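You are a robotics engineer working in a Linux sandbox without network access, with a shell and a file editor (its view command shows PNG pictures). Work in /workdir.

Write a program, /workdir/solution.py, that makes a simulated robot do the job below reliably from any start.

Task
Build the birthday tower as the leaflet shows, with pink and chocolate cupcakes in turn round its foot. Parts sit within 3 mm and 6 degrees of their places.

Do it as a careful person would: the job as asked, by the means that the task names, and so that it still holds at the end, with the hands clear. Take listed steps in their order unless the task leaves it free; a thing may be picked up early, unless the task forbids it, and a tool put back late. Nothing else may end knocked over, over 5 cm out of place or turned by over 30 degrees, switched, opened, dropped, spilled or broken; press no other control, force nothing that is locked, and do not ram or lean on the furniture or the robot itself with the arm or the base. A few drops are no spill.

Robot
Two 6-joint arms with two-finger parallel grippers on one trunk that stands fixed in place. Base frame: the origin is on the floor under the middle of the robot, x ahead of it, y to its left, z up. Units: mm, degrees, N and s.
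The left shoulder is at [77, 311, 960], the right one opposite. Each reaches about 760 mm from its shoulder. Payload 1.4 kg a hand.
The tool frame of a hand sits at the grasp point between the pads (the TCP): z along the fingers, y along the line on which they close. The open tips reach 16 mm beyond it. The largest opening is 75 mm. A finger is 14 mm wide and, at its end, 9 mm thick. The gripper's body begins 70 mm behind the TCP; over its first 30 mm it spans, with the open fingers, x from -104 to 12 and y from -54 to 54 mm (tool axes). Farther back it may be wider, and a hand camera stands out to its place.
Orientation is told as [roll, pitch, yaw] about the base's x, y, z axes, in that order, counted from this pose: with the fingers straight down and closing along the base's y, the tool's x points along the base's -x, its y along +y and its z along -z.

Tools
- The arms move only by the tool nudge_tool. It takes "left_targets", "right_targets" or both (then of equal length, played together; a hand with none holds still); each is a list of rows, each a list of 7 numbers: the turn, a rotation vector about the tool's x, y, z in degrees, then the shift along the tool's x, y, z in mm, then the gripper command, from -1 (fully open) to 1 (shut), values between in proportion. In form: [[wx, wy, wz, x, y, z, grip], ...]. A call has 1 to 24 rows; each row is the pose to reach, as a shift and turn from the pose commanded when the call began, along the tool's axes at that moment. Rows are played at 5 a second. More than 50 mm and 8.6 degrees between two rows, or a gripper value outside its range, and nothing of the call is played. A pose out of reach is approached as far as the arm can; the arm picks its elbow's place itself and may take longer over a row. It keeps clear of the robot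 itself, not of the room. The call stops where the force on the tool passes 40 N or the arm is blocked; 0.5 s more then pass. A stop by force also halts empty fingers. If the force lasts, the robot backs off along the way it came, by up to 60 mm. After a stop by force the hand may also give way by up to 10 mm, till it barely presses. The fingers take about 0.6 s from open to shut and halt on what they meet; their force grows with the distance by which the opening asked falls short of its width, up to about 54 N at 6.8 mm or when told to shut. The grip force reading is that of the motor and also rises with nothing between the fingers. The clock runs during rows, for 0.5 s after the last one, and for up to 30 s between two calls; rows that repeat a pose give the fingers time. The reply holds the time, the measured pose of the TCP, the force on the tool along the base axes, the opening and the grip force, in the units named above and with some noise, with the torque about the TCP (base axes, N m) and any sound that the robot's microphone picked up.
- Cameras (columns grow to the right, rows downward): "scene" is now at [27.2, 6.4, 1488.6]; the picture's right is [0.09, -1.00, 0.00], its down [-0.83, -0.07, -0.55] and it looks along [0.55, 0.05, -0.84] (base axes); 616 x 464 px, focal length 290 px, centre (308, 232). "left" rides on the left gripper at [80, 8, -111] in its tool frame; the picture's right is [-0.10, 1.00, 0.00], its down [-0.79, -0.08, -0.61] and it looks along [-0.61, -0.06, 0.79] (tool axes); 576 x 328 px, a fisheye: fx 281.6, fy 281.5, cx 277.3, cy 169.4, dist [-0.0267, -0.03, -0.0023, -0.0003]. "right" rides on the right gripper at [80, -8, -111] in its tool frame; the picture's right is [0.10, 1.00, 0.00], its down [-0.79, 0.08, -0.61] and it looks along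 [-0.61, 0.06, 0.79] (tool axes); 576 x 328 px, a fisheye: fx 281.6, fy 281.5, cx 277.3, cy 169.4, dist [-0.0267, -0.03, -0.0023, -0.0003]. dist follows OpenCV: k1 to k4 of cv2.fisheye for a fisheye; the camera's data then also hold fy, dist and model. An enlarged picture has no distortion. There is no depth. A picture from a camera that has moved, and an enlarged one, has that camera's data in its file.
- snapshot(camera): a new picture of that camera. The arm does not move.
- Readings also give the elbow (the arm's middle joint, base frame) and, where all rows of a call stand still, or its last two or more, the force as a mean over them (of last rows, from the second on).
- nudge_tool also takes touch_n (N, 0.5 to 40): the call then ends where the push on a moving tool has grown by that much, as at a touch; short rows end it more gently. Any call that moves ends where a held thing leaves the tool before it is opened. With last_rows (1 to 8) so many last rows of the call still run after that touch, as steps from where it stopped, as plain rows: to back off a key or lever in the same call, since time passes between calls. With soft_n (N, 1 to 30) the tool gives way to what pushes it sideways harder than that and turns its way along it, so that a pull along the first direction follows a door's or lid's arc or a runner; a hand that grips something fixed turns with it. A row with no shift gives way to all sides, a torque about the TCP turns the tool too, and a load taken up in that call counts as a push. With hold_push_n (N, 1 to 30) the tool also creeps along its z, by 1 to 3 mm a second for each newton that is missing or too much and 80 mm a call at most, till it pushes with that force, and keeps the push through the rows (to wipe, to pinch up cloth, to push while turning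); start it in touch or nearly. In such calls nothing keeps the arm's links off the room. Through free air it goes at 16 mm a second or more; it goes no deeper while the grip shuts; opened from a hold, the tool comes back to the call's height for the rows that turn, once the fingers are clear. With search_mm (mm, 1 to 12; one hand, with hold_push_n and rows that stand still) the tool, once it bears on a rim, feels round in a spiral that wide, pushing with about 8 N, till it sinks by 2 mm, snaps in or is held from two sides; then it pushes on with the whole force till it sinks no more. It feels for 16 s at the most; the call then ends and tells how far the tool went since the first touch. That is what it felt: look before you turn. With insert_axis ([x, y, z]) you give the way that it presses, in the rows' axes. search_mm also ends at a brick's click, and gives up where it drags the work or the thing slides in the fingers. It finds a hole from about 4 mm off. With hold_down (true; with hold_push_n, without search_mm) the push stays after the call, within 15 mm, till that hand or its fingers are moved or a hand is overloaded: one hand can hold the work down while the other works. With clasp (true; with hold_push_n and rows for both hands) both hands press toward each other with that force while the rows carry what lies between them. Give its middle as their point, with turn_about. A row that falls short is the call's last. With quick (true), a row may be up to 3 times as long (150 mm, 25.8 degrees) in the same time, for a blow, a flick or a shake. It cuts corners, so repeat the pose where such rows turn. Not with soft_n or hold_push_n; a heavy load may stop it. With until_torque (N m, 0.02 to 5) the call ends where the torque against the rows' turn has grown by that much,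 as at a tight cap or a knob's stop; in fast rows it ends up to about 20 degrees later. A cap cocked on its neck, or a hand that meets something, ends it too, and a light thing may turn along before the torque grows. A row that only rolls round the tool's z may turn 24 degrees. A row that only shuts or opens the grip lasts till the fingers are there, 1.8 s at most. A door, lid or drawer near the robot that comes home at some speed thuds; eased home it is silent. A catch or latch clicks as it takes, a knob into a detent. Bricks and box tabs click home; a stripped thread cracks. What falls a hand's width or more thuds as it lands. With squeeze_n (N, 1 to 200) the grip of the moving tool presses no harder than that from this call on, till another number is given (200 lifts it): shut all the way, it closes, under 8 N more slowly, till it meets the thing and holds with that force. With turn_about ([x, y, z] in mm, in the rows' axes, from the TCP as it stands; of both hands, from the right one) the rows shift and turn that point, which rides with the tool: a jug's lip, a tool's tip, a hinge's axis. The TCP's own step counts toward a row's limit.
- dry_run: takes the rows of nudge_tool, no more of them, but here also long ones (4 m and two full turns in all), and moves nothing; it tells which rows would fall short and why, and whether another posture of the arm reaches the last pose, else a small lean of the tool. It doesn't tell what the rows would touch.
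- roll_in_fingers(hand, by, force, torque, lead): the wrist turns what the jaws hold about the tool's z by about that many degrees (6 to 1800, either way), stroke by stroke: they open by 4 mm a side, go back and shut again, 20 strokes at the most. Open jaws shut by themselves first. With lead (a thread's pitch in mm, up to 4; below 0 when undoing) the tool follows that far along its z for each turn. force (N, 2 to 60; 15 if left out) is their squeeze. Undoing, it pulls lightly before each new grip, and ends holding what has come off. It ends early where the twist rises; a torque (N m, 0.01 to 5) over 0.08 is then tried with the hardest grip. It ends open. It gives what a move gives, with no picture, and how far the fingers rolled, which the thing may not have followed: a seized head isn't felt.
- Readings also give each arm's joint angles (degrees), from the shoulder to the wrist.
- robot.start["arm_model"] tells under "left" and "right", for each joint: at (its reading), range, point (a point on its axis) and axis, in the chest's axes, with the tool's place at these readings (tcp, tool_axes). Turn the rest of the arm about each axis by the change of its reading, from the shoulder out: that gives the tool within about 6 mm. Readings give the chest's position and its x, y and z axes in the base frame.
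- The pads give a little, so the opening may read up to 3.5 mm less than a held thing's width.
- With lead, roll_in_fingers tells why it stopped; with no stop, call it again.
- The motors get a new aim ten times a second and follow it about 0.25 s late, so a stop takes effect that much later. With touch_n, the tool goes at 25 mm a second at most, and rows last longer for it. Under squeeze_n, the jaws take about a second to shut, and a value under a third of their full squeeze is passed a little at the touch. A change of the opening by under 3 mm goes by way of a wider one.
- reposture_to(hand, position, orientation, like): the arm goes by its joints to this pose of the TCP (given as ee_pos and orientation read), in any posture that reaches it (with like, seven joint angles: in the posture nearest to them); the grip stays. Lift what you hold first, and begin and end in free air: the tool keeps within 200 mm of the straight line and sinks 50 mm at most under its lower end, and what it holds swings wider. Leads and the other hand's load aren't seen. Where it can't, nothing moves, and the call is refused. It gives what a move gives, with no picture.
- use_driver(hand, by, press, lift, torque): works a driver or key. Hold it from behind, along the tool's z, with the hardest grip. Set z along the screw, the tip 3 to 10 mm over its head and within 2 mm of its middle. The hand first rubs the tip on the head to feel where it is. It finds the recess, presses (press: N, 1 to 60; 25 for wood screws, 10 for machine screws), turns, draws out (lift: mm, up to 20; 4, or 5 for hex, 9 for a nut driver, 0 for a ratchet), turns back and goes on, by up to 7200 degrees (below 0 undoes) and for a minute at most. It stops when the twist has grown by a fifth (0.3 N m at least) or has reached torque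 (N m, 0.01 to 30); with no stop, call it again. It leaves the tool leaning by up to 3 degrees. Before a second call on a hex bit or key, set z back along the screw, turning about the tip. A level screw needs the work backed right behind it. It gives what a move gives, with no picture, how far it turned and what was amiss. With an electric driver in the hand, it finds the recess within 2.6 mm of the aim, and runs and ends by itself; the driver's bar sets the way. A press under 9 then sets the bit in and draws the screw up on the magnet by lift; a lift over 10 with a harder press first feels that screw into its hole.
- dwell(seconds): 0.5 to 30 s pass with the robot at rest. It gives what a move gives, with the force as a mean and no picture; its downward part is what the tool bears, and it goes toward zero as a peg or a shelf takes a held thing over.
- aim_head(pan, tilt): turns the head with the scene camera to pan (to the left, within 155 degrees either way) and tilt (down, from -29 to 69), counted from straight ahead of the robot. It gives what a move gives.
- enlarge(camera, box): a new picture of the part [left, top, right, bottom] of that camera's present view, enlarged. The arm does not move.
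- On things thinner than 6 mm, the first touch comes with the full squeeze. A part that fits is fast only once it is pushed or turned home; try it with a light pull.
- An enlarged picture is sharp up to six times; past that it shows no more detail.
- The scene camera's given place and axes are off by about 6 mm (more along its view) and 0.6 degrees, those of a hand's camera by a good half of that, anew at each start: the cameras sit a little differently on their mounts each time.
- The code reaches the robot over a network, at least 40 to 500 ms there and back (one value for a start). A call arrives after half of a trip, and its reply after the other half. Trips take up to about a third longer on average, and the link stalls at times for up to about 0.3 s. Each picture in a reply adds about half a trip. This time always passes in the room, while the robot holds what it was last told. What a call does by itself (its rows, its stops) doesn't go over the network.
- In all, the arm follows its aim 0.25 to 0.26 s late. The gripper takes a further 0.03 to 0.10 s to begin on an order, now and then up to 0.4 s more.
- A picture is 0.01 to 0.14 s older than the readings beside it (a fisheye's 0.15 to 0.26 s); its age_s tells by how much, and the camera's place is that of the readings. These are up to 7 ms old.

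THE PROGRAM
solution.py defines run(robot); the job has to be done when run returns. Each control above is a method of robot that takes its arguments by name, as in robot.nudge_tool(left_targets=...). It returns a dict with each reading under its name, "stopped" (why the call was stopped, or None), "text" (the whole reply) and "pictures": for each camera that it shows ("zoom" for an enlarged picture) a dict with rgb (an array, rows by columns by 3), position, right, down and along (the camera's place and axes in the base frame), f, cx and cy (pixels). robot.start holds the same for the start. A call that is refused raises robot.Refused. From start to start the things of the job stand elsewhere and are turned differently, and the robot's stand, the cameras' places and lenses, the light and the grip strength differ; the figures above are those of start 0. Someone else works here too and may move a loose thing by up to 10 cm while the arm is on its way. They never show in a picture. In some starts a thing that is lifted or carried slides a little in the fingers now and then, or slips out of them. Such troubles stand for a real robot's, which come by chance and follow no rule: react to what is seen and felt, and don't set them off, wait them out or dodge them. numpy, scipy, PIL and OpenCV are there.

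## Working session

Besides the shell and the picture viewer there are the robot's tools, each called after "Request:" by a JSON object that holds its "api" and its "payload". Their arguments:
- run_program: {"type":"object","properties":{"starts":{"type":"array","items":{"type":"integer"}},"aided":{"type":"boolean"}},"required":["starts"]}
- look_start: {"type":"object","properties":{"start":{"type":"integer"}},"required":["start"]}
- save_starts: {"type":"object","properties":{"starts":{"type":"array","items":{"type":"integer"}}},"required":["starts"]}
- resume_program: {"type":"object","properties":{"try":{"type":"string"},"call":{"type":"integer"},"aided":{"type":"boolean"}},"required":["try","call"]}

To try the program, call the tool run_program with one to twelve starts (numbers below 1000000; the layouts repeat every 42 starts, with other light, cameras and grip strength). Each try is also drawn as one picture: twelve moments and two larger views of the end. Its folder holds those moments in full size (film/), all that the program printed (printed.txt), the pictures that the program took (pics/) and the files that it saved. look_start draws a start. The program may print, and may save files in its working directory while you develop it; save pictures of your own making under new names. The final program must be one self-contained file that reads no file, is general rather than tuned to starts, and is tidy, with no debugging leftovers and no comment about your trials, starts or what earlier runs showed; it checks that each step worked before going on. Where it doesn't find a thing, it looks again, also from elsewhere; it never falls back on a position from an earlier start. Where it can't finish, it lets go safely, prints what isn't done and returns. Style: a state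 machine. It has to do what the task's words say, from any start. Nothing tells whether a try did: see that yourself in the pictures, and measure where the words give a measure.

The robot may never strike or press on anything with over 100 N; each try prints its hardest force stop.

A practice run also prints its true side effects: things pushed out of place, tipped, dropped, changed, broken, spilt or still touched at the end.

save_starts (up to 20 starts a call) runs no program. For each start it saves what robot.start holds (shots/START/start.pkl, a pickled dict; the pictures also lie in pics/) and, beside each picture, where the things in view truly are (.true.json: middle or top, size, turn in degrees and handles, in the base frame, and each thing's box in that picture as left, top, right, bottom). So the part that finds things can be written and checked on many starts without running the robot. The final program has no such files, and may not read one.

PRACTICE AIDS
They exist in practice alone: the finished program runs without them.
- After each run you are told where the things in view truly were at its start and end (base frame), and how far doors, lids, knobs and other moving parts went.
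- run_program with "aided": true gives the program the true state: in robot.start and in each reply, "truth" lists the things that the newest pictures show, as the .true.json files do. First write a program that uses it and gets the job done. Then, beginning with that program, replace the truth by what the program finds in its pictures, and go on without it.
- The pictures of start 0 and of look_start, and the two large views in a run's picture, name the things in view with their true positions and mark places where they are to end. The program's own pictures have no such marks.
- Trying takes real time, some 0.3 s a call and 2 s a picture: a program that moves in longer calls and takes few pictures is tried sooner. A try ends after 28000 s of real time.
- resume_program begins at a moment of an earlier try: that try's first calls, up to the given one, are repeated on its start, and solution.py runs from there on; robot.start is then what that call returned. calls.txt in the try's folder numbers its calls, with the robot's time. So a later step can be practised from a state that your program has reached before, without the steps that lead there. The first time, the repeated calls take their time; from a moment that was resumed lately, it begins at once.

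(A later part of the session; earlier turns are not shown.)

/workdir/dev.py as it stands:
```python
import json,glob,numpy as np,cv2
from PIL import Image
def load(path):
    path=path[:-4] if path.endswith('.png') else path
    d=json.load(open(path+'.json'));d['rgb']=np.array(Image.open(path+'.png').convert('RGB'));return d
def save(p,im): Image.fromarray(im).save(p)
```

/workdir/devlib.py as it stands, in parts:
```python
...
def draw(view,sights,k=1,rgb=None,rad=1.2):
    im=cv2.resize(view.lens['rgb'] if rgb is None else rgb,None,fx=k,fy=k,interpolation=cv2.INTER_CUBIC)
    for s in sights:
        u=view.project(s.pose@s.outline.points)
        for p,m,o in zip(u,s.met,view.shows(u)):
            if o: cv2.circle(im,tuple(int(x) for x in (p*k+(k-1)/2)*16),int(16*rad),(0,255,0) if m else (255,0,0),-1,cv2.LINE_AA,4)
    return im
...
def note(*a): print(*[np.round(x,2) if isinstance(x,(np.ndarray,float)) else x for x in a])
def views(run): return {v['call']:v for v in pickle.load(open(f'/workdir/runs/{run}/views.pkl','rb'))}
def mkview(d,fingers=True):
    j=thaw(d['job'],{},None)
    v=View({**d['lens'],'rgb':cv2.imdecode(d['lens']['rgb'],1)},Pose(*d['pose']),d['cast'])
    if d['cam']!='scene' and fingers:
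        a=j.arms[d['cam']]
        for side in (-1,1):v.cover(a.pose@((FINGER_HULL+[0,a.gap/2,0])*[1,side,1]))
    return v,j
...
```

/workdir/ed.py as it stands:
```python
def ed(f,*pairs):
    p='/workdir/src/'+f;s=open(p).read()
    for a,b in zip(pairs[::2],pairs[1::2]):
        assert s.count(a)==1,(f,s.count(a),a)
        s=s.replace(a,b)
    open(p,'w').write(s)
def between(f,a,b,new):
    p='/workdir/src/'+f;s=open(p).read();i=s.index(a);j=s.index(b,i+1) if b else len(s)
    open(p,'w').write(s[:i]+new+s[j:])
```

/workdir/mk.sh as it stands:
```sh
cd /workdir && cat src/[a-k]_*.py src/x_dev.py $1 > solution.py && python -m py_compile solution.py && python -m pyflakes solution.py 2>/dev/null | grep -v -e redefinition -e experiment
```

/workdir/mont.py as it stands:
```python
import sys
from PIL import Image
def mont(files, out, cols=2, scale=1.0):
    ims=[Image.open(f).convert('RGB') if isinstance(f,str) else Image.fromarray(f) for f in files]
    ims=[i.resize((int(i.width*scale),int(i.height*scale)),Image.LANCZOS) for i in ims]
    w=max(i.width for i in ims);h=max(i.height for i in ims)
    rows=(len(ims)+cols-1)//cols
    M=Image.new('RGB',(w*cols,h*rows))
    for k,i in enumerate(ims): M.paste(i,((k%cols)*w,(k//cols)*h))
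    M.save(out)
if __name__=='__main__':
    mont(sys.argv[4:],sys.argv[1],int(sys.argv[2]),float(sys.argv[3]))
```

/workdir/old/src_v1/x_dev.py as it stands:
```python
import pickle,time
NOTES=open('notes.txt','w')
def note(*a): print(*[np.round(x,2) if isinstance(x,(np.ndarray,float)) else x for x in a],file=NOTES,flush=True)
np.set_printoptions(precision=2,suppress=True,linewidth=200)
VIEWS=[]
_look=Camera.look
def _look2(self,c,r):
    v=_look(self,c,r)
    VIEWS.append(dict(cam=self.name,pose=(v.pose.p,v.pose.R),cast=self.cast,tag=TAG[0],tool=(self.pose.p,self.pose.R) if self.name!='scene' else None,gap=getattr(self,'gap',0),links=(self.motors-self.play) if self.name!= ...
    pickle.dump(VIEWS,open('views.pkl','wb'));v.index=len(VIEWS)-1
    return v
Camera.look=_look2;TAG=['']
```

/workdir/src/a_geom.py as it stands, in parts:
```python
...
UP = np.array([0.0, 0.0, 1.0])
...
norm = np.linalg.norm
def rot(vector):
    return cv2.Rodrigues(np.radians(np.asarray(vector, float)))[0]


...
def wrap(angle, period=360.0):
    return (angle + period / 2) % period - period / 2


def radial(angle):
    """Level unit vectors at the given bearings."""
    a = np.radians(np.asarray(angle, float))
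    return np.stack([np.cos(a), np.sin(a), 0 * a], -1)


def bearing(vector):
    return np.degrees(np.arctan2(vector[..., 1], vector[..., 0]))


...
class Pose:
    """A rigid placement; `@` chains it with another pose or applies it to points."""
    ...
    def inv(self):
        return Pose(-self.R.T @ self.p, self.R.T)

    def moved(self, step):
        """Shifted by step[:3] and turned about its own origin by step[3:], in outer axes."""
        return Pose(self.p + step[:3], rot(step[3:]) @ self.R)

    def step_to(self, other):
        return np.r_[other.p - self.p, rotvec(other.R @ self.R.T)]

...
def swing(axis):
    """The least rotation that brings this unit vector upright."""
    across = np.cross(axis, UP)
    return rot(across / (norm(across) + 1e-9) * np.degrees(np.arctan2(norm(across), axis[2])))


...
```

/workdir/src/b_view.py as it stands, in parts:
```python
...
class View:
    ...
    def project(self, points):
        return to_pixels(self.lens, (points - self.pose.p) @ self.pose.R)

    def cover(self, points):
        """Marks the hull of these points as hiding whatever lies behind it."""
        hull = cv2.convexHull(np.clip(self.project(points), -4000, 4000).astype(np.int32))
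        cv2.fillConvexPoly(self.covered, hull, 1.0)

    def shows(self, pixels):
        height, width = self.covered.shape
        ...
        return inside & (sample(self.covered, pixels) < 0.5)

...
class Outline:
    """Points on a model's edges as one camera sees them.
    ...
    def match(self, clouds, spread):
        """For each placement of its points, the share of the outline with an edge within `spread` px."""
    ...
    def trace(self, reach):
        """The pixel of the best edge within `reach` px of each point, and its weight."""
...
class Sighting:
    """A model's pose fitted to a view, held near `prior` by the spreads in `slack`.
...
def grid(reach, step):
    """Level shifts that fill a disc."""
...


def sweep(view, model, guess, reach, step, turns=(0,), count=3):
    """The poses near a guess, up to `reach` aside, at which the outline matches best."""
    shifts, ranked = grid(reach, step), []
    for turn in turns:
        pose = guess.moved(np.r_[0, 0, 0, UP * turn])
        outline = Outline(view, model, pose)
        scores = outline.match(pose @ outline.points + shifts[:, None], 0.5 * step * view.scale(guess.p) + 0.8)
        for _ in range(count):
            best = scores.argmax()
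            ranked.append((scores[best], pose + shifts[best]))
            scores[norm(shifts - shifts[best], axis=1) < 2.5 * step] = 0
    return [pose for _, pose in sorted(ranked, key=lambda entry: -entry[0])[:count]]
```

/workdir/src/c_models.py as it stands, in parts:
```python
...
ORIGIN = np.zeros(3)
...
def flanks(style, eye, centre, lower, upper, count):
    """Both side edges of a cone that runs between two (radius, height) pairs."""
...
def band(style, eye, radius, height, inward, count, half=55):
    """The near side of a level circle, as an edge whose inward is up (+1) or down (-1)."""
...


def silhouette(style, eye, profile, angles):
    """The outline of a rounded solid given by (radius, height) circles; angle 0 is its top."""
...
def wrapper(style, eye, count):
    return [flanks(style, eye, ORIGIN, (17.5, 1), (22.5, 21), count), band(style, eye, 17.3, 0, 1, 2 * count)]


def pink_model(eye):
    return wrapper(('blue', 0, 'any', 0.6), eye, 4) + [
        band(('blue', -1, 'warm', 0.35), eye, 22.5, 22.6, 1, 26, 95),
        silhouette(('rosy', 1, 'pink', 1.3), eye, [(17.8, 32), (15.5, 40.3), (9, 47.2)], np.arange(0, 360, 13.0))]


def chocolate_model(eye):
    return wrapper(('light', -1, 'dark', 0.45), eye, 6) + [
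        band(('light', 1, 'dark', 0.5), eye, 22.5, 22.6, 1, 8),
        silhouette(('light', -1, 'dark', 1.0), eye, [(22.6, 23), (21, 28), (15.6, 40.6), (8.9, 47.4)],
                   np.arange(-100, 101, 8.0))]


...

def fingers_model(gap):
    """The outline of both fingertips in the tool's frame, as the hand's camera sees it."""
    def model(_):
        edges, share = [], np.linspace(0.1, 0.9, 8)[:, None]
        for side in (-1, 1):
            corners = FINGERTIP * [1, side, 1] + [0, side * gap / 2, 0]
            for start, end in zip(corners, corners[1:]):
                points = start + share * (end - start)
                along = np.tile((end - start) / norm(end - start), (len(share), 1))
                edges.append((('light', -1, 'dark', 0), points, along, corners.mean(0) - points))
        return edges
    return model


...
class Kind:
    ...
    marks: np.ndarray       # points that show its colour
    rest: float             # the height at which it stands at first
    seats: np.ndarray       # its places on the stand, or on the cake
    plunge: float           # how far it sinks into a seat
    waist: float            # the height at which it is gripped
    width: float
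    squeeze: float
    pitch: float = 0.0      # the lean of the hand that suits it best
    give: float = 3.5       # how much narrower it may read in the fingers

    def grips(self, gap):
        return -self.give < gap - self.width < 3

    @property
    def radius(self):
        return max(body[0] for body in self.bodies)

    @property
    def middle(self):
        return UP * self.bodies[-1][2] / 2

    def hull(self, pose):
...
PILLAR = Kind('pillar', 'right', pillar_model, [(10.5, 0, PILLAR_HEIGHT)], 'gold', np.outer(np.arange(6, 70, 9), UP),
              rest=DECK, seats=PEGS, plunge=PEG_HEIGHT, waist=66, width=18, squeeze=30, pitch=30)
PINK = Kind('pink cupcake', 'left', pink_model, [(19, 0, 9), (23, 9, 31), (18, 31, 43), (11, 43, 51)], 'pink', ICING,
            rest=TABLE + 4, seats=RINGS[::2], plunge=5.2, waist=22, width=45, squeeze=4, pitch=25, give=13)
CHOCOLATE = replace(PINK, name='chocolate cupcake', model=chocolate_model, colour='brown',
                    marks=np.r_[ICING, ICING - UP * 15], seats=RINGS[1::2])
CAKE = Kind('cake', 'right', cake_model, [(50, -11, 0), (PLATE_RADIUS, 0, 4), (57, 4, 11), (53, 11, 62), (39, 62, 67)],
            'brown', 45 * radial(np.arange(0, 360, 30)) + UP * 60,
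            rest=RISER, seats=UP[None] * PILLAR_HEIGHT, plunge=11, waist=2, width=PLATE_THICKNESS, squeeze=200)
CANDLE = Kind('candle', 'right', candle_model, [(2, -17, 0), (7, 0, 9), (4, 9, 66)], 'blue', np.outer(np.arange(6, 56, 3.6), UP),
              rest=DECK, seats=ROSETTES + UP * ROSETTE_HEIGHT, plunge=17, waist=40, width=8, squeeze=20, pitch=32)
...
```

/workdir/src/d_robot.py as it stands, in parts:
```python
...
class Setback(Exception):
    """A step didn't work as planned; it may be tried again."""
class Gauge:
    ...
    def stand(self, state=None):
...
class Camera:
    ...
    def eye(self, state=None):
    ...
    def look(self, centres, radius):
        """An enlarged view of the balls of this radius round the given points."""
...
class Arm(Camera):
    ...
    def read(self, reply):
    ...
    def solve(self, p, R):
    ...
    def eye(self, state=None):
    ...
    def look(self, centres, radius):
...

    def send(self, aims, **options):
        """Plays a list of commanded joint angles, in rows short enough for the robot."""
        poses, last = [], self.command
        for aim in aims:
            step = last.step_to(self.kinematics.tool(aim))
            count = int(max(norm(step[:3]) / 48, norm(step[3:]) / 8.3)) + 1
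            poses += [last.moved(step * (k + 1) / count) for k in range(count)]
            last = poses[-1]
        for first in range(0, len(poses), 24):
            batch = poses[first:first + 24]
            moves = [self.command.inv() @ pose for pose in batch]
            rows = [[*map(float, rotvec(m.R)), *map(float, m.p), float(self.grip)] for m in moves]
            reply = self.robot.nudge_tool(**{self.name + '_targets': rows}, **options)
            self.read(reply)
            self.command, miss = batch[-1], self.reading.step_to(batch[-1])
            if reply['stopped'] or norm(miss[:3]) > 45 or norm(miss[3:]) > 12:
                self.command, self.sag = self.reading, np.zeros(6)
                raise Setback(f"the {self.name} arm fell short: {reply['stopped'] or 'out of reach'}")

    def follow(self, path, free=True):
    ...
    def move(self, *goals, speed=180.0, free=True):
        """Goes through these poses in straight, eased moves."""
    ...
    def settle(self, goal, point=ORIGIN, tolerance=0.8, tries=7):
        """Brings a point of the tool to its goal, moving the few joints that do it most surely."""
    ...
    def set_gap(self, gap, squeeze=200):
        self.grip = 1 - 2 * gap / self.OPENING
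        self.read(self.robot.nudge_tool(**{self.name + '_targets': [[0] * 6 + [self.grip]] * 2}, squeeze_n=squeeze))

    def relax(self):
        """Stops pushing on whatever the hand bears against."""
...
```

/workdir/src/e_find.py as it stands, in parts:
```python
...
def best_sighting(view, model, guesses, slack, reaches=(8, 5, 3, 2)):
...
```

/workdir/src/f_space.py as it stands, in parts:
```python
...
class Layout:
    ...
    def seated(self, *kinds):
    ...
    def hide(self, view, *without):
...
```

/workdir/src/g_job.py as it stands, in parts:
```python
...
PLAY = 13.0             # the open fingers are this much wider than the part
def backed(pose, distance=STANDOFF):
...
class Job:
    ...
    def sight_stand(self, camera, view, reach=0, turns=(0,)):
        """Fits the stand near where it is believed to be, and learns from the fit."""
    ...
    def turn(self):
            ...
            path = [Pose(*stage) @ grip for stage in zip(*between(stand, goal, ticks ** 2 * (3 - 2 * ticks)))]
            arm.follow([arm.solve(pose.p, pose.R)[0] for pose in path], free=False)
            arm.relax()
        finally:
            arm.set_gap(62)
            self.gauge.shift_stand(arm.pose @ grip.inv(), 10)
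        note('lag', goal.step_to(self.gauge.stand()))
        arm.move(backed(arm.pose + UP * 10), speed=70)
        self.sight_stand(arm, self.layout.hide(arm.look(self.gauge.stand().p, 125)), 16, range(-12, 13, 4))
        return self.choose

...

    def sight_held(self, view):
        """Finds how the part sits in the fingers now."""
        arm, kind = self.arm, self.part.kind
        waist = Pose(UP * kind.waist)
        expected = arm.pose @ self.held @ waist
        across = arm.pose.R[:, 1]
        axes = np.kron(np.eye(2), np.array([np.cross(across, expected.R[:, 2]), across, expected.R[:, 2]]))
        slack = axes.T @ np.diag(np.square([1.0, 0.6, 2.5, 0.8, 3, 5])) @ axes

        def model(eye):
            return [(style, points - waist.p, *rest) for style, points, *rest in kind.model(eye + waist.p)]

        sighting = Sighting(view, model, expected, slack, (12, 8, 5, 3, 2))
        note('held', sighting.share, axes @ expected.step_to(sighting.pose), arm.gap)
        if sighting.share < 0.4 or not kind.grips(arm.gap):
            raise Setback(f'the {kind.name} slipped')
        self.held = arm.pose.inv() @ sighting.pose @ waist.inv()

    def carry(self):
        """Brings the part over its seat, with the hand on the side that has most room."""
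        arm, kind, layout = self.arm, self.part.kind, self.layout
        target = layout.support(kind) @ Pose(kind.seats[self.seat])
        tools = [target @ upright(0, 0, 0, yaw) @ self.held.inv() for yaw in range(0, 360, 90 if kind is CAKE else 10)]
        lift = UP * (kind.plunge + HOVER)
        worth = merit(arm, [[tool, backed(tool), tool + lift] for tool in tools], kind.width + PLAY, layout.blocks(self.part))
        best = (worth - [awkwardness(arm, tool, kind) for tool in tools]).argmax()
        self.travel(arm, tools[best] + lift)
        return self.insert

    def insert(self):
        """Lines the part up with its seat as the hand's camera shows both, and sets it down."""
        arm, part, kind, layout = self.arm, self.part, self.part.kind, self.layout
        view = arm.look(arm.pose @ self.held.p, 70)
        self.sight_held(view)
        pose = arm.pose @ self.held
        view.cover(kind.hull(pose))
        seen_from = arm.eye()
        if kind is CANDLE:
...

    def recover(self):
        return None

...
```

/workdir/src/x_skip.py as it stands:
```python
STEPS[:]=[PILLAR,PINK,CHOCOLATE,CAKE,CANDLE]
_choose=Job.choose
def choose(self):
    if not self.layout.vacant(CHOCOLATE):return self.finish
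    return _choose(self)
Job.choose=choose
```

View /workdir/tmp/m.png

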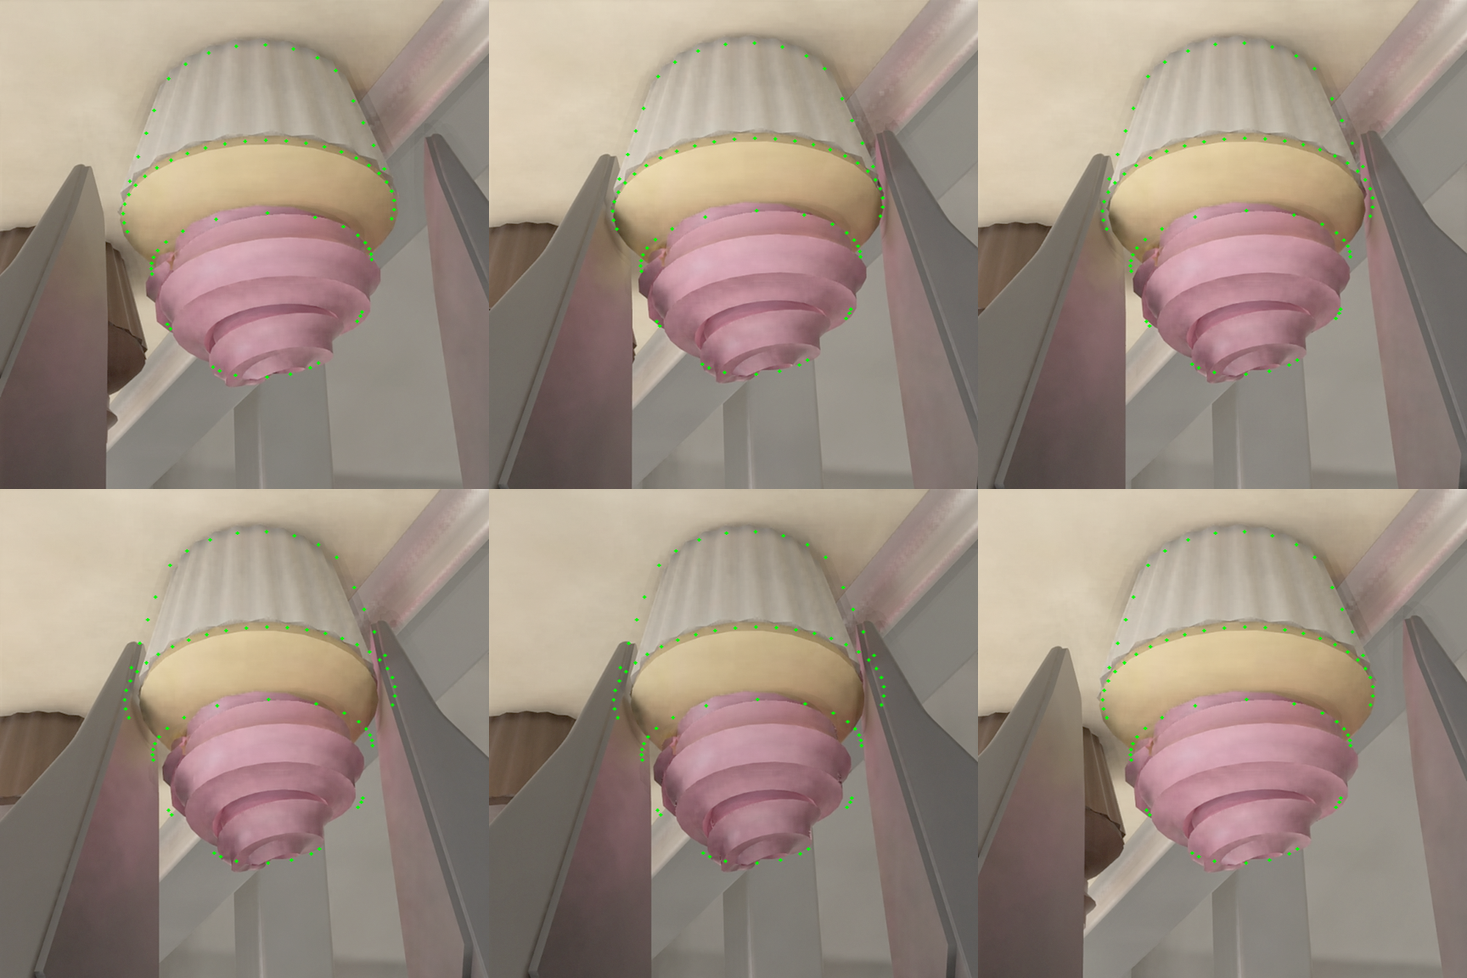

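```bash
cd /workdir; export OMP_NUM_THREADS=1; python - <<'E'
from ed import *
between('b_view.py','def sweep(',None,'''def sweep(view, model, guess, reach, step, turns=(0,), count=3, plane=np.eye(3)):
    """The poses near a guess, shifted by up to `reach` and turned in a plane, at which the outline matches best."""
    shifts, ranked = grid(reach, step) @ plane.T, []
    for turn in turns:
        pose = guess.moved(np.r_[0, 0, 0, plane[:, 2] * turn])
        outline = Outline(view, model, pose)
        scores = outline.match(pose @ outline.points + shifts[:, None], 0.5 * step * view.scale(guess.p) + 0.8)
        for _ in range(count):
            best = scores.argmax()
            ranked.append((scores[best], pose + shifts[best]))
            scores[norm(shifts - shifts[best], axis=1) < 2.5 * step] = 0
    return [pose for _, pose in sorted(ranked, key=lambda entry: -entry[0])[:count]]


''')
ed('c_models.py','''def fingers_model(gap):''','''def gripped(model, held, squash):
    """A part's model in the frame of the tool that holds it, narrowed by the squeeze of the fingers."""
    scale = np.array([1, squash, 1])
    return lambda eye: [(style, (held @ points) * scale, along @ held.R.T, inward @ held.R.T)
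                        for style, points, along, inward in model(held.inv() @ (eye / scale))]


def sunk(model):
    """A model without the edge of its foot, which a ring hides."""
    return lambda eye: [edge for edge in model(eye) if edge[1][:, 2].max() > 0]


def fingers_model(gap):''',
'''    give: float = 3.5       # how much narrower it may read in the fingers

    def grips(self, gap):
        return -self.give < gap - self.width < 3
''','''    soft: bool = False

    def grips(self, gap):
        return -(13 if self.soft else 3.5) < gap - self.width < 3
''','give=13','soft=True')
ed('d_robot.py','''            reply = self.robot.nudge_tool(**{self.name + '_targets': rows}, **options)
            self.read(reply)
            self.command, miss = batch[-1], self.reading.step_to(batch[-1])
            if reply['stopped'] or norm(miss[:3]) > 45 or norm(miss[3:]) > 12:
                self.command, self.sag = self.reading, np.zeros(6)
                raise Setback(f"the {self.name} arm fell short: {reply['stopped'] or 'out of reach'}")
''','''            self.command = batch[-1]
            trouble = self.play_rows(rows)
            if trouble:
                raise Setback(f'the {self.name} arm was held up: {trouble}')

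    def play_rows(self, rows, **options):
        """Returns what kept the arm from following the rows, if anything did."""
        reply = self.robot.nudge_tool(**{self.name + '_targets': rows}, **options)
        self.read(reply)
        miss = self.reading.step_to(self.command)
        trouble = reply['stopped'] or (norm(miss[:3]) > 45 or norm(miss[3:]) > 12) and 'out of reach'
        if trouble:
            self.command, self.sag = self.reading, np.zeros(6)
        return trouble
''','def send(self, aims, **options):','def send(self, aims):',
"""        self.read(self.robot.nudge_tool(**{self.name + '_targets': [[0] * 6 + [self.grip]] * 2}, squeeze_n=squeeze))""","""        self.play_rows([[0] * 6 + [self.grip]] * 2, squeeze_n=squeeze)""")
between('g_job.py','    def sight_held','    def carry','''    def sight_held(self, view):
        """Finds how the part sits in the fingers now; it may have slid or swung between them."""
        arm, kind, tool = self.arm, self.part.kind, self.arm.pose
        if not kind.grips(arm.gap):
            raise Setback(f'the {kind.name} slipped out')
        model = gripped(kind.model, self.held, arm.gap / kind.width if kind.soft else 1)
        axes, droop = np.kron(np.eye(2), tool.R), 4 if kind is CAKE else 0.8

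        def slack(slide, turn):
            return axes @ np.diag(np.square([slide, 0.6, slide, droop, turn, droop])) @ axes.T

        sighting = Sighting(view, model, tool, slack(1, 1.5), (12, 8, 5, 3, 2))
        note('held', sighting.share, tool.step_to(sighting.pose) @ axes, arm.gap)
        if sighting.share < 0.75 or norm(sighting.pose.p - tool.p) > 2:
            guesses = sweep(view, model, tool, 16, 2, range(-42, 43, 3), 5, tool.R[:, [2, 0, 1]])
            slid = best_sighting(view, model, guesses + [sighting.pose], slack(3, 4), (12, 8, 5, 3, 2))
            note('slid', slid.share, tool.step_to(slid.pose) @ axes)
            sighting = slid if slid.share > sighting.share + 0.06 else sighting
        if sighting.share < 0.4:
            raise Setback(f'the {kind.name} is not to be seen in the fingers')
        self.held = tool.inv() @ sighting.pose @ self.held

''')
between('g_job.py','    def insert','    def recover','''    def sight_seat(self, view):
        """Where the seat is, as a view of the hand's camera shows it."""
        arm, kind, layout = self.arm, self.part.kind, self.layout
        view.cover(kind.hull(arm.pose @ self.held))
        if kind is CANDLE:
            cake = layout.seated(CAKE)[0]
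            layout.hide(view, self.part, *layout.seated(PILLAR, PINK, CHOCOLATE, CAKE))
            support = Sighting(view, cake_model, layout.pose(cake), [3, 3, 2, 0.4, 0.4, 3], (12, 8, 5, 3, 2))
            note('cake', support.share, layout.pose(cake).step_to(support.pose))
            support = support.pose
        else:
            support = self.sight_stand(arm, layout.hide(view, self.part))
        return arm.eye() @ view.pose.inv() @ support @ Pose(kind.seats[self.seat])

    def insert(self):
        """Lines the part up with its seat as the hand's camera shows both, and sets it down."""
        arm, kind = self.arm, self.part.kind
        for attempt in range(6):
            view = arm.look(arm.pose @ self.held.p, 70)
            self.sight_held(view)
            seat, pose = self.sight_seat(view), arm.pose @ self.held
            note('seat', pose.p - seat.p, pose.tilt)
            if (pose.p - seat.p)[2] < 0.45 * kind.plunge and norm((pose.p - seat.p)[:2]) < 4:
                return self.release
            turn = seat.R @ rot(UP * 90 * round(wrap(pose.yaw - seat.yaw) / 90)) if kind is CAKE else swing(pose.R[:, 2]) @ pose.R
            target = Pose(seat.p, turn) @ self.held.inv()
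            target += radial(bearing(target.R[:, 2]) + [0, 0, 0, 180, 90, 270][attempt]) * 2.2 * (attempt > 1)
            tip = self.held @ (UP * kind.bodies[0][1])
            if attempt:
                arm.move(arm.pose + UP * (seat.p[2] + kind.plunge + 5 - pose.p[2]), speed=40, free=False)
            arm.move(target + UP * (kind.plunge + 3), speed=50)
            arm.settle(target + UP * (kind.plunge + 2.2), tip, 0.7)
            arm.move(target + UP * (-1 if kind.soft else -3), speed=22, free=False)
            note('insert', arm.pose @ tip - target @ tip, arm.pose.step_to(target)[3:])
        raise Setback(f'the {kind.name} does not go into its seat')

    def release(self):
        """Lets go, draws back and checks how the part stands."""
        arm, part, kind, layout = self.arm, self.part, self.part.kind, self.layout
        arm.load = None
        arm.relax()
        arm.set_gap(kind.width + PLAY)
        seat = layout.support(kind) @ Pose(kind.seats[self.seat])
        turn = rot(UP * 90 * round(wrap((arm.pose @ self.held).yaw - seat.yaw) / 90))
        part.seat, part.pose, self.held = self.seat, self.gauge.stand().inv() @ seat @ Pose(R=turn), None
        arm.move(backed(arm.pose), speed=70)
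        pose = layout.pose(part)
        model = sunk(kind.model) if kind.soft else kind.model
        sighting = Sighting(arm.look(pose @ kind.middle, 70), model, pose, [3, 3, 1.5, 2, 2, 5])
        note('placed', sighting.share, pose.step_to(sighting.pose))
        return self.choose

''')
ed('g_job.py','16, range(-12, 13, 4))','32, range(-16, 17, 4))')
E
cat > t1.py <<'E'
from devlib import *
V=views('018_start2')
for c in (69,89,108,124,143,163,208,242,273,300):
    v,j=mkview(V[c]);j.sight_held(v)
for c in (154,171,222,248,279,310):
    v,j=mkview(V[c]);p=j.part;pose=j.layout.pose(p);S=Sighting(v,sunk(p.kind.model),pose,[3,3,1.5,2,2,5]);note(c,S.share,pose.step_to(S.pose))
E
python t1.py
```

```text
held 1.0 [-0.55 -0.26 -0.14  0.31  0.46 -0.18] 18.6
held 0.93 [-0.89  0.04 -0.05  0.18 -0.22 -0.11] 18.8
held 1.0 [-1.12 -0.23 -0.31  0.03 -0.29 -0.01] 19.6
held 0.84 [-0.83  0.2  -0.5  -0.07 -0.33  0.04] 18.6
held 0.98 [ 1.09 -0.11 -0.52  0.08 -0.05 -0.03] 39.1
held 0.92 [-0.48 -0.3   0.47 -0.31 -0.24  0.22] 39.7
held 0.88 [-0.39  0.04 -0.57  0.08 -0.   -0.08] 38.7
held 0.94 [ 0.32  0.06 -1.37  0.06  0.65 -0.06] 36.6
held 0.81 [-0.32 -0.23  0.45 -0.22  0.42  0.12] 38.5
held 0.93 [ 0.11 -0.07 -0.06 -0.01  2.03  0.02] 39.1
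154 0.89 [-2.38  1.75  2.53  0.04  0.62  0.  ]
171 0.85 [-0.44  2.    2.24 -0.8   0.16 -0.01]
222 0.34 [ 0.13 -0.32  0.12 -0.2   1.13  0.01]
248 0.87 [-2.69 -1.24  2.53 -0.31 -0.03 -0.  ]
279 0.89 [ 0.77 -1.01  0.19  1.99  0.33 -0.05]
310 0.96 [-0.23  1.16 -0.08  2.26  0.96 -0.02]
```

```bash
cd /workdir; export OMP_NUM_THREADS=1; cat > t1.py <<'E'
from devlib import *
V=views('018_start2');ims=[]
for c in (80,100,115,131,154,171,248,279,310,61,83,103,118,137,157,200,237,268,294):
    v,j=mkview(V[c]);p=j.part;pose=j.layout.pose(p);m=sunk(p.kind.model) if p.seat is not None and p.kind.soft else p.kind.model
    S=Sighting(v,m,pose,[9,9,9,.2,.2,.2],(8,5,3,2,2,2));d=pose.step_to(S.pose);ray=(v.pose.p-pose@p.kind.middle);n=norm(ray)
    note(c,p.kind.name,S.share,d[:3],'scale bias %',100*d[2]/ray[2])
    if c in(154,248,279,157,200,268):
        im=draw(v,[S],3,rgb=(255*(v.lens['rgb']/255)**.7).astype('u1'));u=(v.project(pose@p.kind.middle)*3).astype(int);ims.append(im[u[1]-220:u[1]+200,u[0]-220:u[0]+220])
mont(ims,'tmp/m.png',3,1)
E
python t1.py
```

```text
80 pillar 0.67 [ 5.55  4.63 -4.33] scale bias % -3.65
100 pillar 0.77 [1.43 1.59 0.74] scale bias % 0.63
115 pillar 0.8 [0.64 2.   0.18] scale bias % 0.16
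131 pillar 0.88 [0.81 1.13 0.6 ] scale bias % 0.51
154 pink cupcake 0.89 [-4.04  2.91  4.88] scale bias % 4.17
171 pink cupcake 0.82 [0.49 4.93 4.68] scale bias % 4.06
248 pink cupcake 0.84 [-4.4  -1.86  4.38] scale bias % 3.79
279 chocolate cupcake 0.76 [ 0.78 -1.47 -0.3 ] scale bias % -0.28
310 chocolate cupcake 0.91 [-1.07  2.5   3.22] scale bias % 2.87
61 pillar 0.71 [0.02 0.94 0.19] scale bias % 0.17
83 pillar 0.89 [ 1.9  -0.37 -0.86] scale bias % -0.73
103 pillar 0.91 [-0.4   0.15 -1.18] scale bias % -1.01
118 pillar 0.87 [-1.14 -1.25 -0.93] scale bias % -0.81
137 pink cupcake 0.94 [-5.36 -1.05  3.79] scale bias % 3.37
157 pink cupcake 0.86 [-2.54  0.89  1.57] scale bias % 1.37
200 pink cupcake 0.87 [-3.88 -0.1   3.81] scale bias % 3.74
237 pink cupcake 0.83 [-4.58 -0.13  5.21] scale bias % 4.48
268 chocolate cupcake 0.97 [-3.85  0.37  2.85] scale bias % 2.49
294 chocolate cupcake 1.0 [-2.97  0.22  3.48] scale bias % 3.04
```

View /workdir/tmp/m.png

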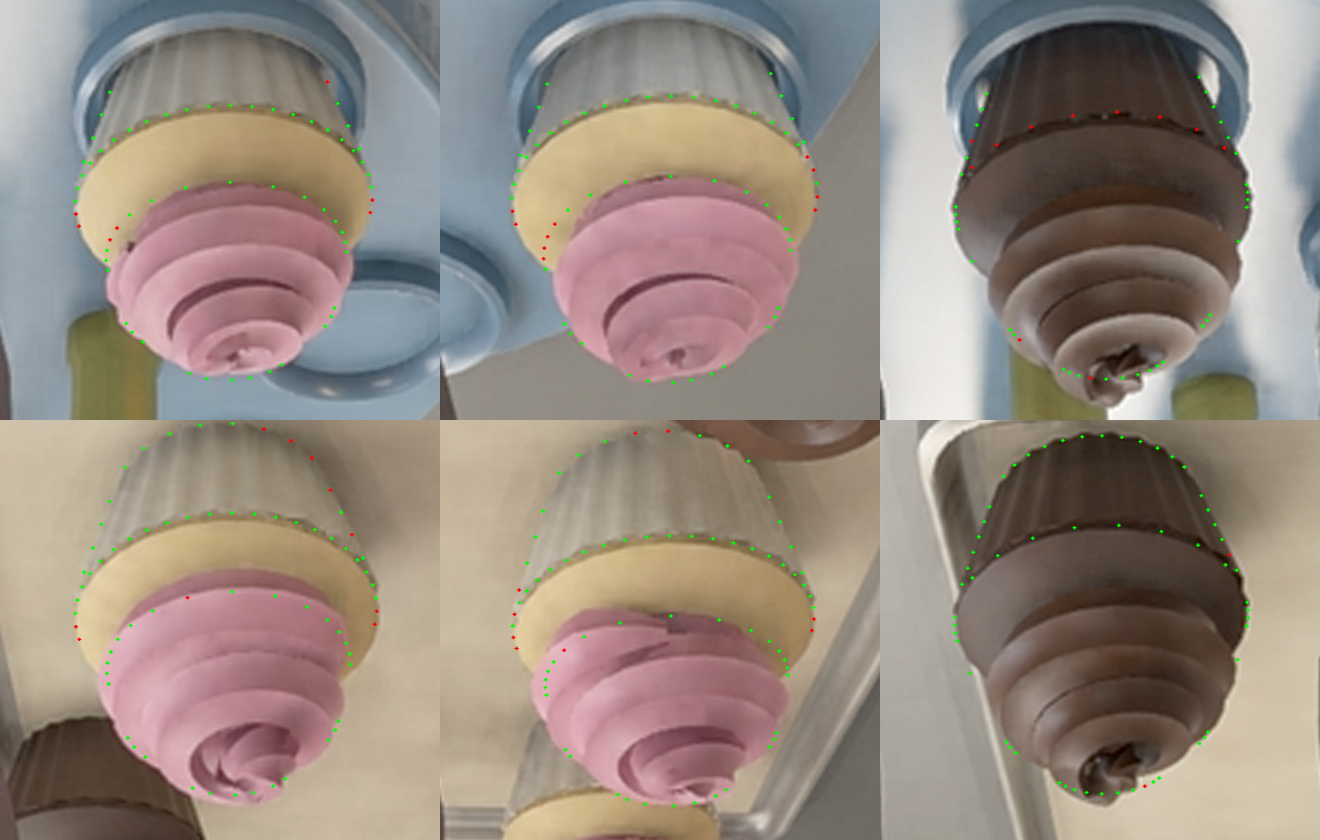

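```bash
cd /workdir; export OMP_NUM_THREADS=1; cat > t1.py <<'E'
from devlib import *
print([t for t in pickle.load(open('runs/017_start2/truth.pkl','rb')) if 'cup' in t['name']][:2])
def fit(data,mk,G,slack,reaches=(6,5,4,3,3,2,2,2)):
    keys=list(G);P=[d[1] for d in data];C=np.diag(np.array(slack,float)**2)
    for w in reaches:
        H=np.eye(len(keys))*.5;b=np.zeros(len(keys));sh=[]
        for i,(v,P0,wrap_) in enumerate(data):
            s=Sighting(v,wrap_(mk(G)),P[i],C,(w,w),P0);P[i]=s.pose;sh.append(s.share);o=Outline(v,wrap_(mk(G)),s.pose);f,st=o.trace(w+2);u=o.pixels
            r=((f-u)*o.normals).sum(1);W=st*(.7/o.stray)/(1+(r/np.maximum(o.stray*1.5,w*.5))**2)**2;eye=s.pose.inv()@v.pose.p
            pr=lambda X:((v.project(X)-u)*o.normals).sum(1)/1e-3
            JG=np.array([pr(s.pose@np.concatenate([e[1] for e in wrap_(mk({**G,k:G[k]+1e-3}))(eye)])) for k in keys]).T
            JP=np.array([pr(s.pose.moved(d*1e-3)@o.points) for d in np.eye(6)]).T
            r=r+JP@P0.step_to(s.pose);A=JP.T*W;K=np.diag(W)-A.T@np.linalg.inv(A@JP+np.linalg.inv(C))@A
            H+=JG.T@K@JG;b+=JG.T@K@r
        for k,x in zip(keys,np.linalg.solve(H,b)):G[k]+=x
    print({k:round(float(x),2) for k,x in G.items()},np.round(sh,2));print(*[d[1].step_to(p)[:3] for d,p in zip(data,P)])
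def wr(G,style,eye,count):return [flanks(style, eye, ORIGIN, (G['r0'], 1), (G['r1'], 21.5), count), band(style, eye, G['rb'], 0, 1, 2 * count)]
pink=lambda G:lambda eye:wr(G,('blue', 0, 'any', 0.6), eye, 4) + [band(('blue', -1, 'warm', 0.35), eye, G['r'], G['z'], 1, 26, 95),silhouette(('rosy', 1, 'pink', 1.3), eye, [(G['a'], G['za']), (G['b'], G['zb']), (G['c'], G['zc'])], np.arange(0, 360, 13.0))]
choc=lambda G:lambda eye:wr(G,('light', -1, 'dark', 0.45), eye, 6) + [band(('light', 1, 'dark', 0.5), eye, G['r'], G['z'], 1, 8),silhouette(('light', -1, 'dark', 1.0), eye, [(G['d'], 23.5), (G['a'], G['za']), (G['b'], G['zb']), (G['c'], G['zc'])],np.arange(-100, 101, 8.0))]
if __name__=='__main__':
  V=views('018_start2');D={PINK:[],CHOCOLATE:[]}
  for c,d in V.items():
    if d['cam']!='left' or c<134:continue
    v,j=mkview(d)
    if c in(182,197,234,265,291,322):continue
    if j.held:v.cover(j.part.kind.hull(j.arm.pose@j.held))
    for p in j.layout.parts:
        if p.kind in D and not(j.held and p is j.part):
            P=j.layout.pose(p)
            if norm(P.p-v.pose.p)>260 or not v.shows(v.project(p.kind.hull(P))).mean()>.95:continue
            w=sunk if p.seat is not None else (lambda m:m)
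            S=best_sighting(v,w(p.kind.model),sweep(v,w(p.kind.model),P,5,1.5),[3,3,3,.2,.2,.2])
            if S.share>.7:
                ray=v.pose.p-S.pose.p;D[p.kind].append((v,S.pose+ray*(P.p[2]-S.pose.p[2])/ray[2],w))
  fit(D[PINK],pink,dict(r0=18.1,r1=23.2,rb=17.9,r=23.2,z=23.4,a=18.4,za=33,b=16,zb=41.6,c=9.3,zc=48.8),[3,3,.7,.1,.1,.1])
  fit(D[CHOCOLATE],choc,dict(r0=18.1,r1=23.2,rb=17.9,r=23.2,z=23.4,d=23.2,a=21.6,za=29,b=16,zb=41.6,c=9.3,zc=48.8),[3,3,.7,.1,.1,.1])
E
python t1.py; cp t1.py fitm.py
```

```text
[{'name': 'pink cupcake', 'centre': [386.0, 426.0, 769.0], 'size': [46.0, 46.0, 51.0], 'yaw': -89.0, 'tilt': 0, 'foot_top_z': [744.0, 795.0]}, {'name': 'chocolate cupcake', 'centre': [359.0, 305.0, 769.0], 'size': [46.0, 46.0, 51.0], 'yaw': -14.0, 'tilt': 0, 'foot_top_z': [744.0, 795.0]}]
{'r0': 18.36, 'r1': 22.4, 'rb': 17.19, 'r': 22.87, 'z': 23.04, 'a': 18.42, 'za': 33.33, 'b': 17.05, 'zb': 40.84, 'c': 9.79, 'zc': 48.7} [0.94 0.74 0.9  0.81 0.85 0.89 0.84 0.87]
[-0.   -0.07 -0.27] [-0.72 -0.23  0.25] [-0.4   0.21  0.24] [-0.09 -0.16  0.13] [0.22 0.12 0.04] [-0.12 -0.   -0.08] [-0.4  -0.04  0.1 ] [-0.08 -0.12 -0.07]
{'r0': 17.63, 'r1': 22.99, 'rb': 17.25, 'r': 22.79, 'z': 24.2, 'd': 22.93, 'a': 20.81, 'za': 28.69, 'b': 16.51, 'zb': 40.96, 'c': 8.22, 'zc': 49.65} [0.97 0.93 0.97 0.78 1.   0.93]
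[ 0.02  0.03 -0.43] [-0.82  0.46  0.33] [-0.62  0.05 -0.01] [-0.48  1.11 -0.13] [-0.91 -0.24  0.21] [-0.69  1.08  0.02]
```

```bash
cd /workdir; export OMP_NUM_THREADS=1; python - <<'E'
from ed import *
ed('c_models.py','(17.5, 1), (22.5, 21), count)','(17.9, 1), (22.8, 21.5), count)','eye, 22.5, 22.6, 1, 26, 95)','eye, 22.9, 23.1, 1, 26, 95)','[(17.8, 32), (15.5, 40.3), (9, 47.2)]','[(18.4, 33.3), (17, 40.8), (9.8, 48.7)]',
'eye, 22.5, 22.6, 1, 8)','eye, 22.8, 24.0, 1, 8)','[(22.6, 23), (21, 28), (15.6, 40.6), (8.9, 47.4)]','[(22.9, 23.5), (20.8, 28.7), (16.5, 41), (8.2, 49.6)]','width=45,','width=45.3,')
E
sh mk.sh src/x_skip.py
```

```text
(no output)
```

Request:
{"api": "run_program", "payload": {"starts": [2,0]}}

```text
start 2: the program ran to its end; ended at 568 s after 337 calls; force stops 0; side effects: none; picture: runs/020_start2/film.png
truly, at the start (base frame, mm): blue tower stand middle [477.0, 53.0, 759.0], turned -81.0 degrees; pink cupcake middle [386.0, 426.0, 769.0], turned -89.0 degrees; chocolate cupcake middle [359.0, 305.0, 769.0], turned -14.0 degrees; pink cupcake middle [453.0, 322.0, 769.0], turned 91.0 degrees; chocolate cupcake middle [457.0, 400.0, 769.0], turned 138.0 degrees; pink cupcake middle [532.0, 397.0, 769.0], turned -175.0 degrees; chocolate cupcake middle [526.0, 294.0, 769.0], turned -136.0 degrees; pink cupcake middle [608.0, 393.0, 769.0], turned -81.0 degrees; chocolate cupcake middle [605.0, 315.0, 769.0], turned -34.0 degrees; gold pillar middle [404.0, -154.0, 809.0], turned -85.0 degrees; striped candle middle [354.0, -158.0, 786.0], turned -85.0 degrees; gold pillar middle [408.0, -202.0, 809.0], turned -85.0 degrees; striped candle middle [358.0, -206.0, 786.0], turned -85.0 degrees; gold pillar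 middle [412.0, -250.0, 809.0], turned -85.0 degrees; striped candle middle [362.0, -254.0, 786.0], turned -85.0 degrees; gold pillar middle [416.0, -298.0, 809.0], turned -85.0 degrees
truly, at the end (base frame, mm): blue tower stand middle [459.0, 41.0, 759.0], turned -112.0 degrees; pink cupcake middle [497.0, 132.0, 787.0], turned -100.0 degrees; chocolate cupcake middle [498.0, -51.0, 787.0], turned 109.0 degrees; pink cupcake middle [370.0, 77.0, 787.0], turned -57.0 degrees; chocolate cupcake middle [551.0, 79.0, 787.0], turned -21.0 degrees; pink cupcake middle [551.0, 3.0, 787.0], turned -41.0 degrees; chocolate cupcake middle [526.0, 294.0, 769.0], turned -136.0 degrees; pink cupcake middle [424.0, -51.0, 787.0], turned 27.0 degrees; chocolate cupcake middle [605.0, 315.0, 769.0], turned -34.0 degrees; gold pillar middle [418.0, 23.0, 809.0], turned -105.0 degrees; striped candle middle [353.0, -158.0, 786.0], turned -85.0 degrees; gold pillar middle [442.0, 82.0, 809.0], turned -138.0 degrees; striped candle middle [357.0, -206.0, 786.0], turned -85.0 degrees; gold pillar middle [477.0, -2.0, 809.0], turned -148.0 degrees; striped candle middle [361.0, -254.0, 786.0], turned -85.0 degrees; gold pillar middle [501.0, 58.0, 809.0], turned -145.0 degrees
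Setback: the stand is not where it was.

start 0: the program ran to its end; ended at 450 s after 285 calls; force stops 0; side effects: tw cupcake6 is still touched; picture: runs/020_start0/film.png
truly, at the start (base frame, mm): blue tower stand middle [583.0, 4.0, 759.0], turned -78.0 degrees; pink cupcake middle [454.0, 364.0, 769.0], turned 49.0 degrees; chocolate cupcake middle [457.0, 266.0, 769.0], turned 42.0 degrees; pink cupcake middle [533.0, 259.0, 769.0], turned 89.0 degrees; chocolate cupcake middle [540.0, 337.0, 769.0], turned 136.0 degrees; pink cupcake middle [616.0, 330.0, 769.0], turned -177.0 degrees; chocolate cupcake middle [609.0, 252.0, 769.0], turned -130.0 degrees; pink cupcake middle [691.0, 323.0, 769.0], turned -83.0 degrees; chocolate cupcake middle [684.0, 245.0, 769.0], turned -36.0 degrees; gold pillar middle [435.0, -209.0, 809.0], turned -75.0 degrees; striped candle middle [386.0, -222.0, 786.0], turned -75.0 degrees; gold pillar middle [447.0, -256.0, 809.0], turned -75.0 degrees; striped candle middle [399.0, -269.0, 786.0], turned -75.0 degrees; gold pillar middle [459.0, -302.0, 809.0], turned -75.0 degrees; striped candle middle [411.0, -315.0, 786.0], turned -75.0 degrees; gold pillar middle [472.0, -349.0, 809.0], turned -75.0 degrees
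truly, at the end (base frame, mm): blue tower stand middle [477.0, -6.0, 759.0], turned 94.0 degrees; pink cupcake middle [482.0, -105.0, 787.0], turned -106.0 degrees; chocolate cupcake middle [457.0, 266.0, 769.0], turned 42.0 degrees; pink cupcake middle [576.0, -1.0, 787.0], turned -126.0 degrees; chocolate cupcake middle [540.0, 337.0, 769.0], turned 136.0 degrees; pink cupcake middle [378.0, -14.0, 787.0], turned 177.0 degrees; chocolate cupcake middle [609.0, 252.0, 769.0], turned -130.0 degrees; pink cupcake middle [469.0, 92.0, 789.0], turned -129.0 degrees; chocolate cupcake middle [684.0, 245.0, 769.0], turned -36.0 degrees; gold pillar middle [447.0, -40.0, 809.0], turned 164.0 degrees; striped candle middle [387.0, -221.0, 786.0], turned -75.0 degrees; gold pillar middle [443.0, 23.0, 809.0], turned 166.0 degrees; striped candle middle [399.0, -268.0, 786.0], turned -75.0 degrees; gold pillar middle [511.0, -37.0, 809.0], turned -171.0 degrees; striped candle middle [411.0, -314.0, 786.0], turned -75.0 degrees; gold pillar middle [507.0, 27.0, 809.0], turned 123.0 degrees
Setback: the pink cupcake does not go into its seat.
```

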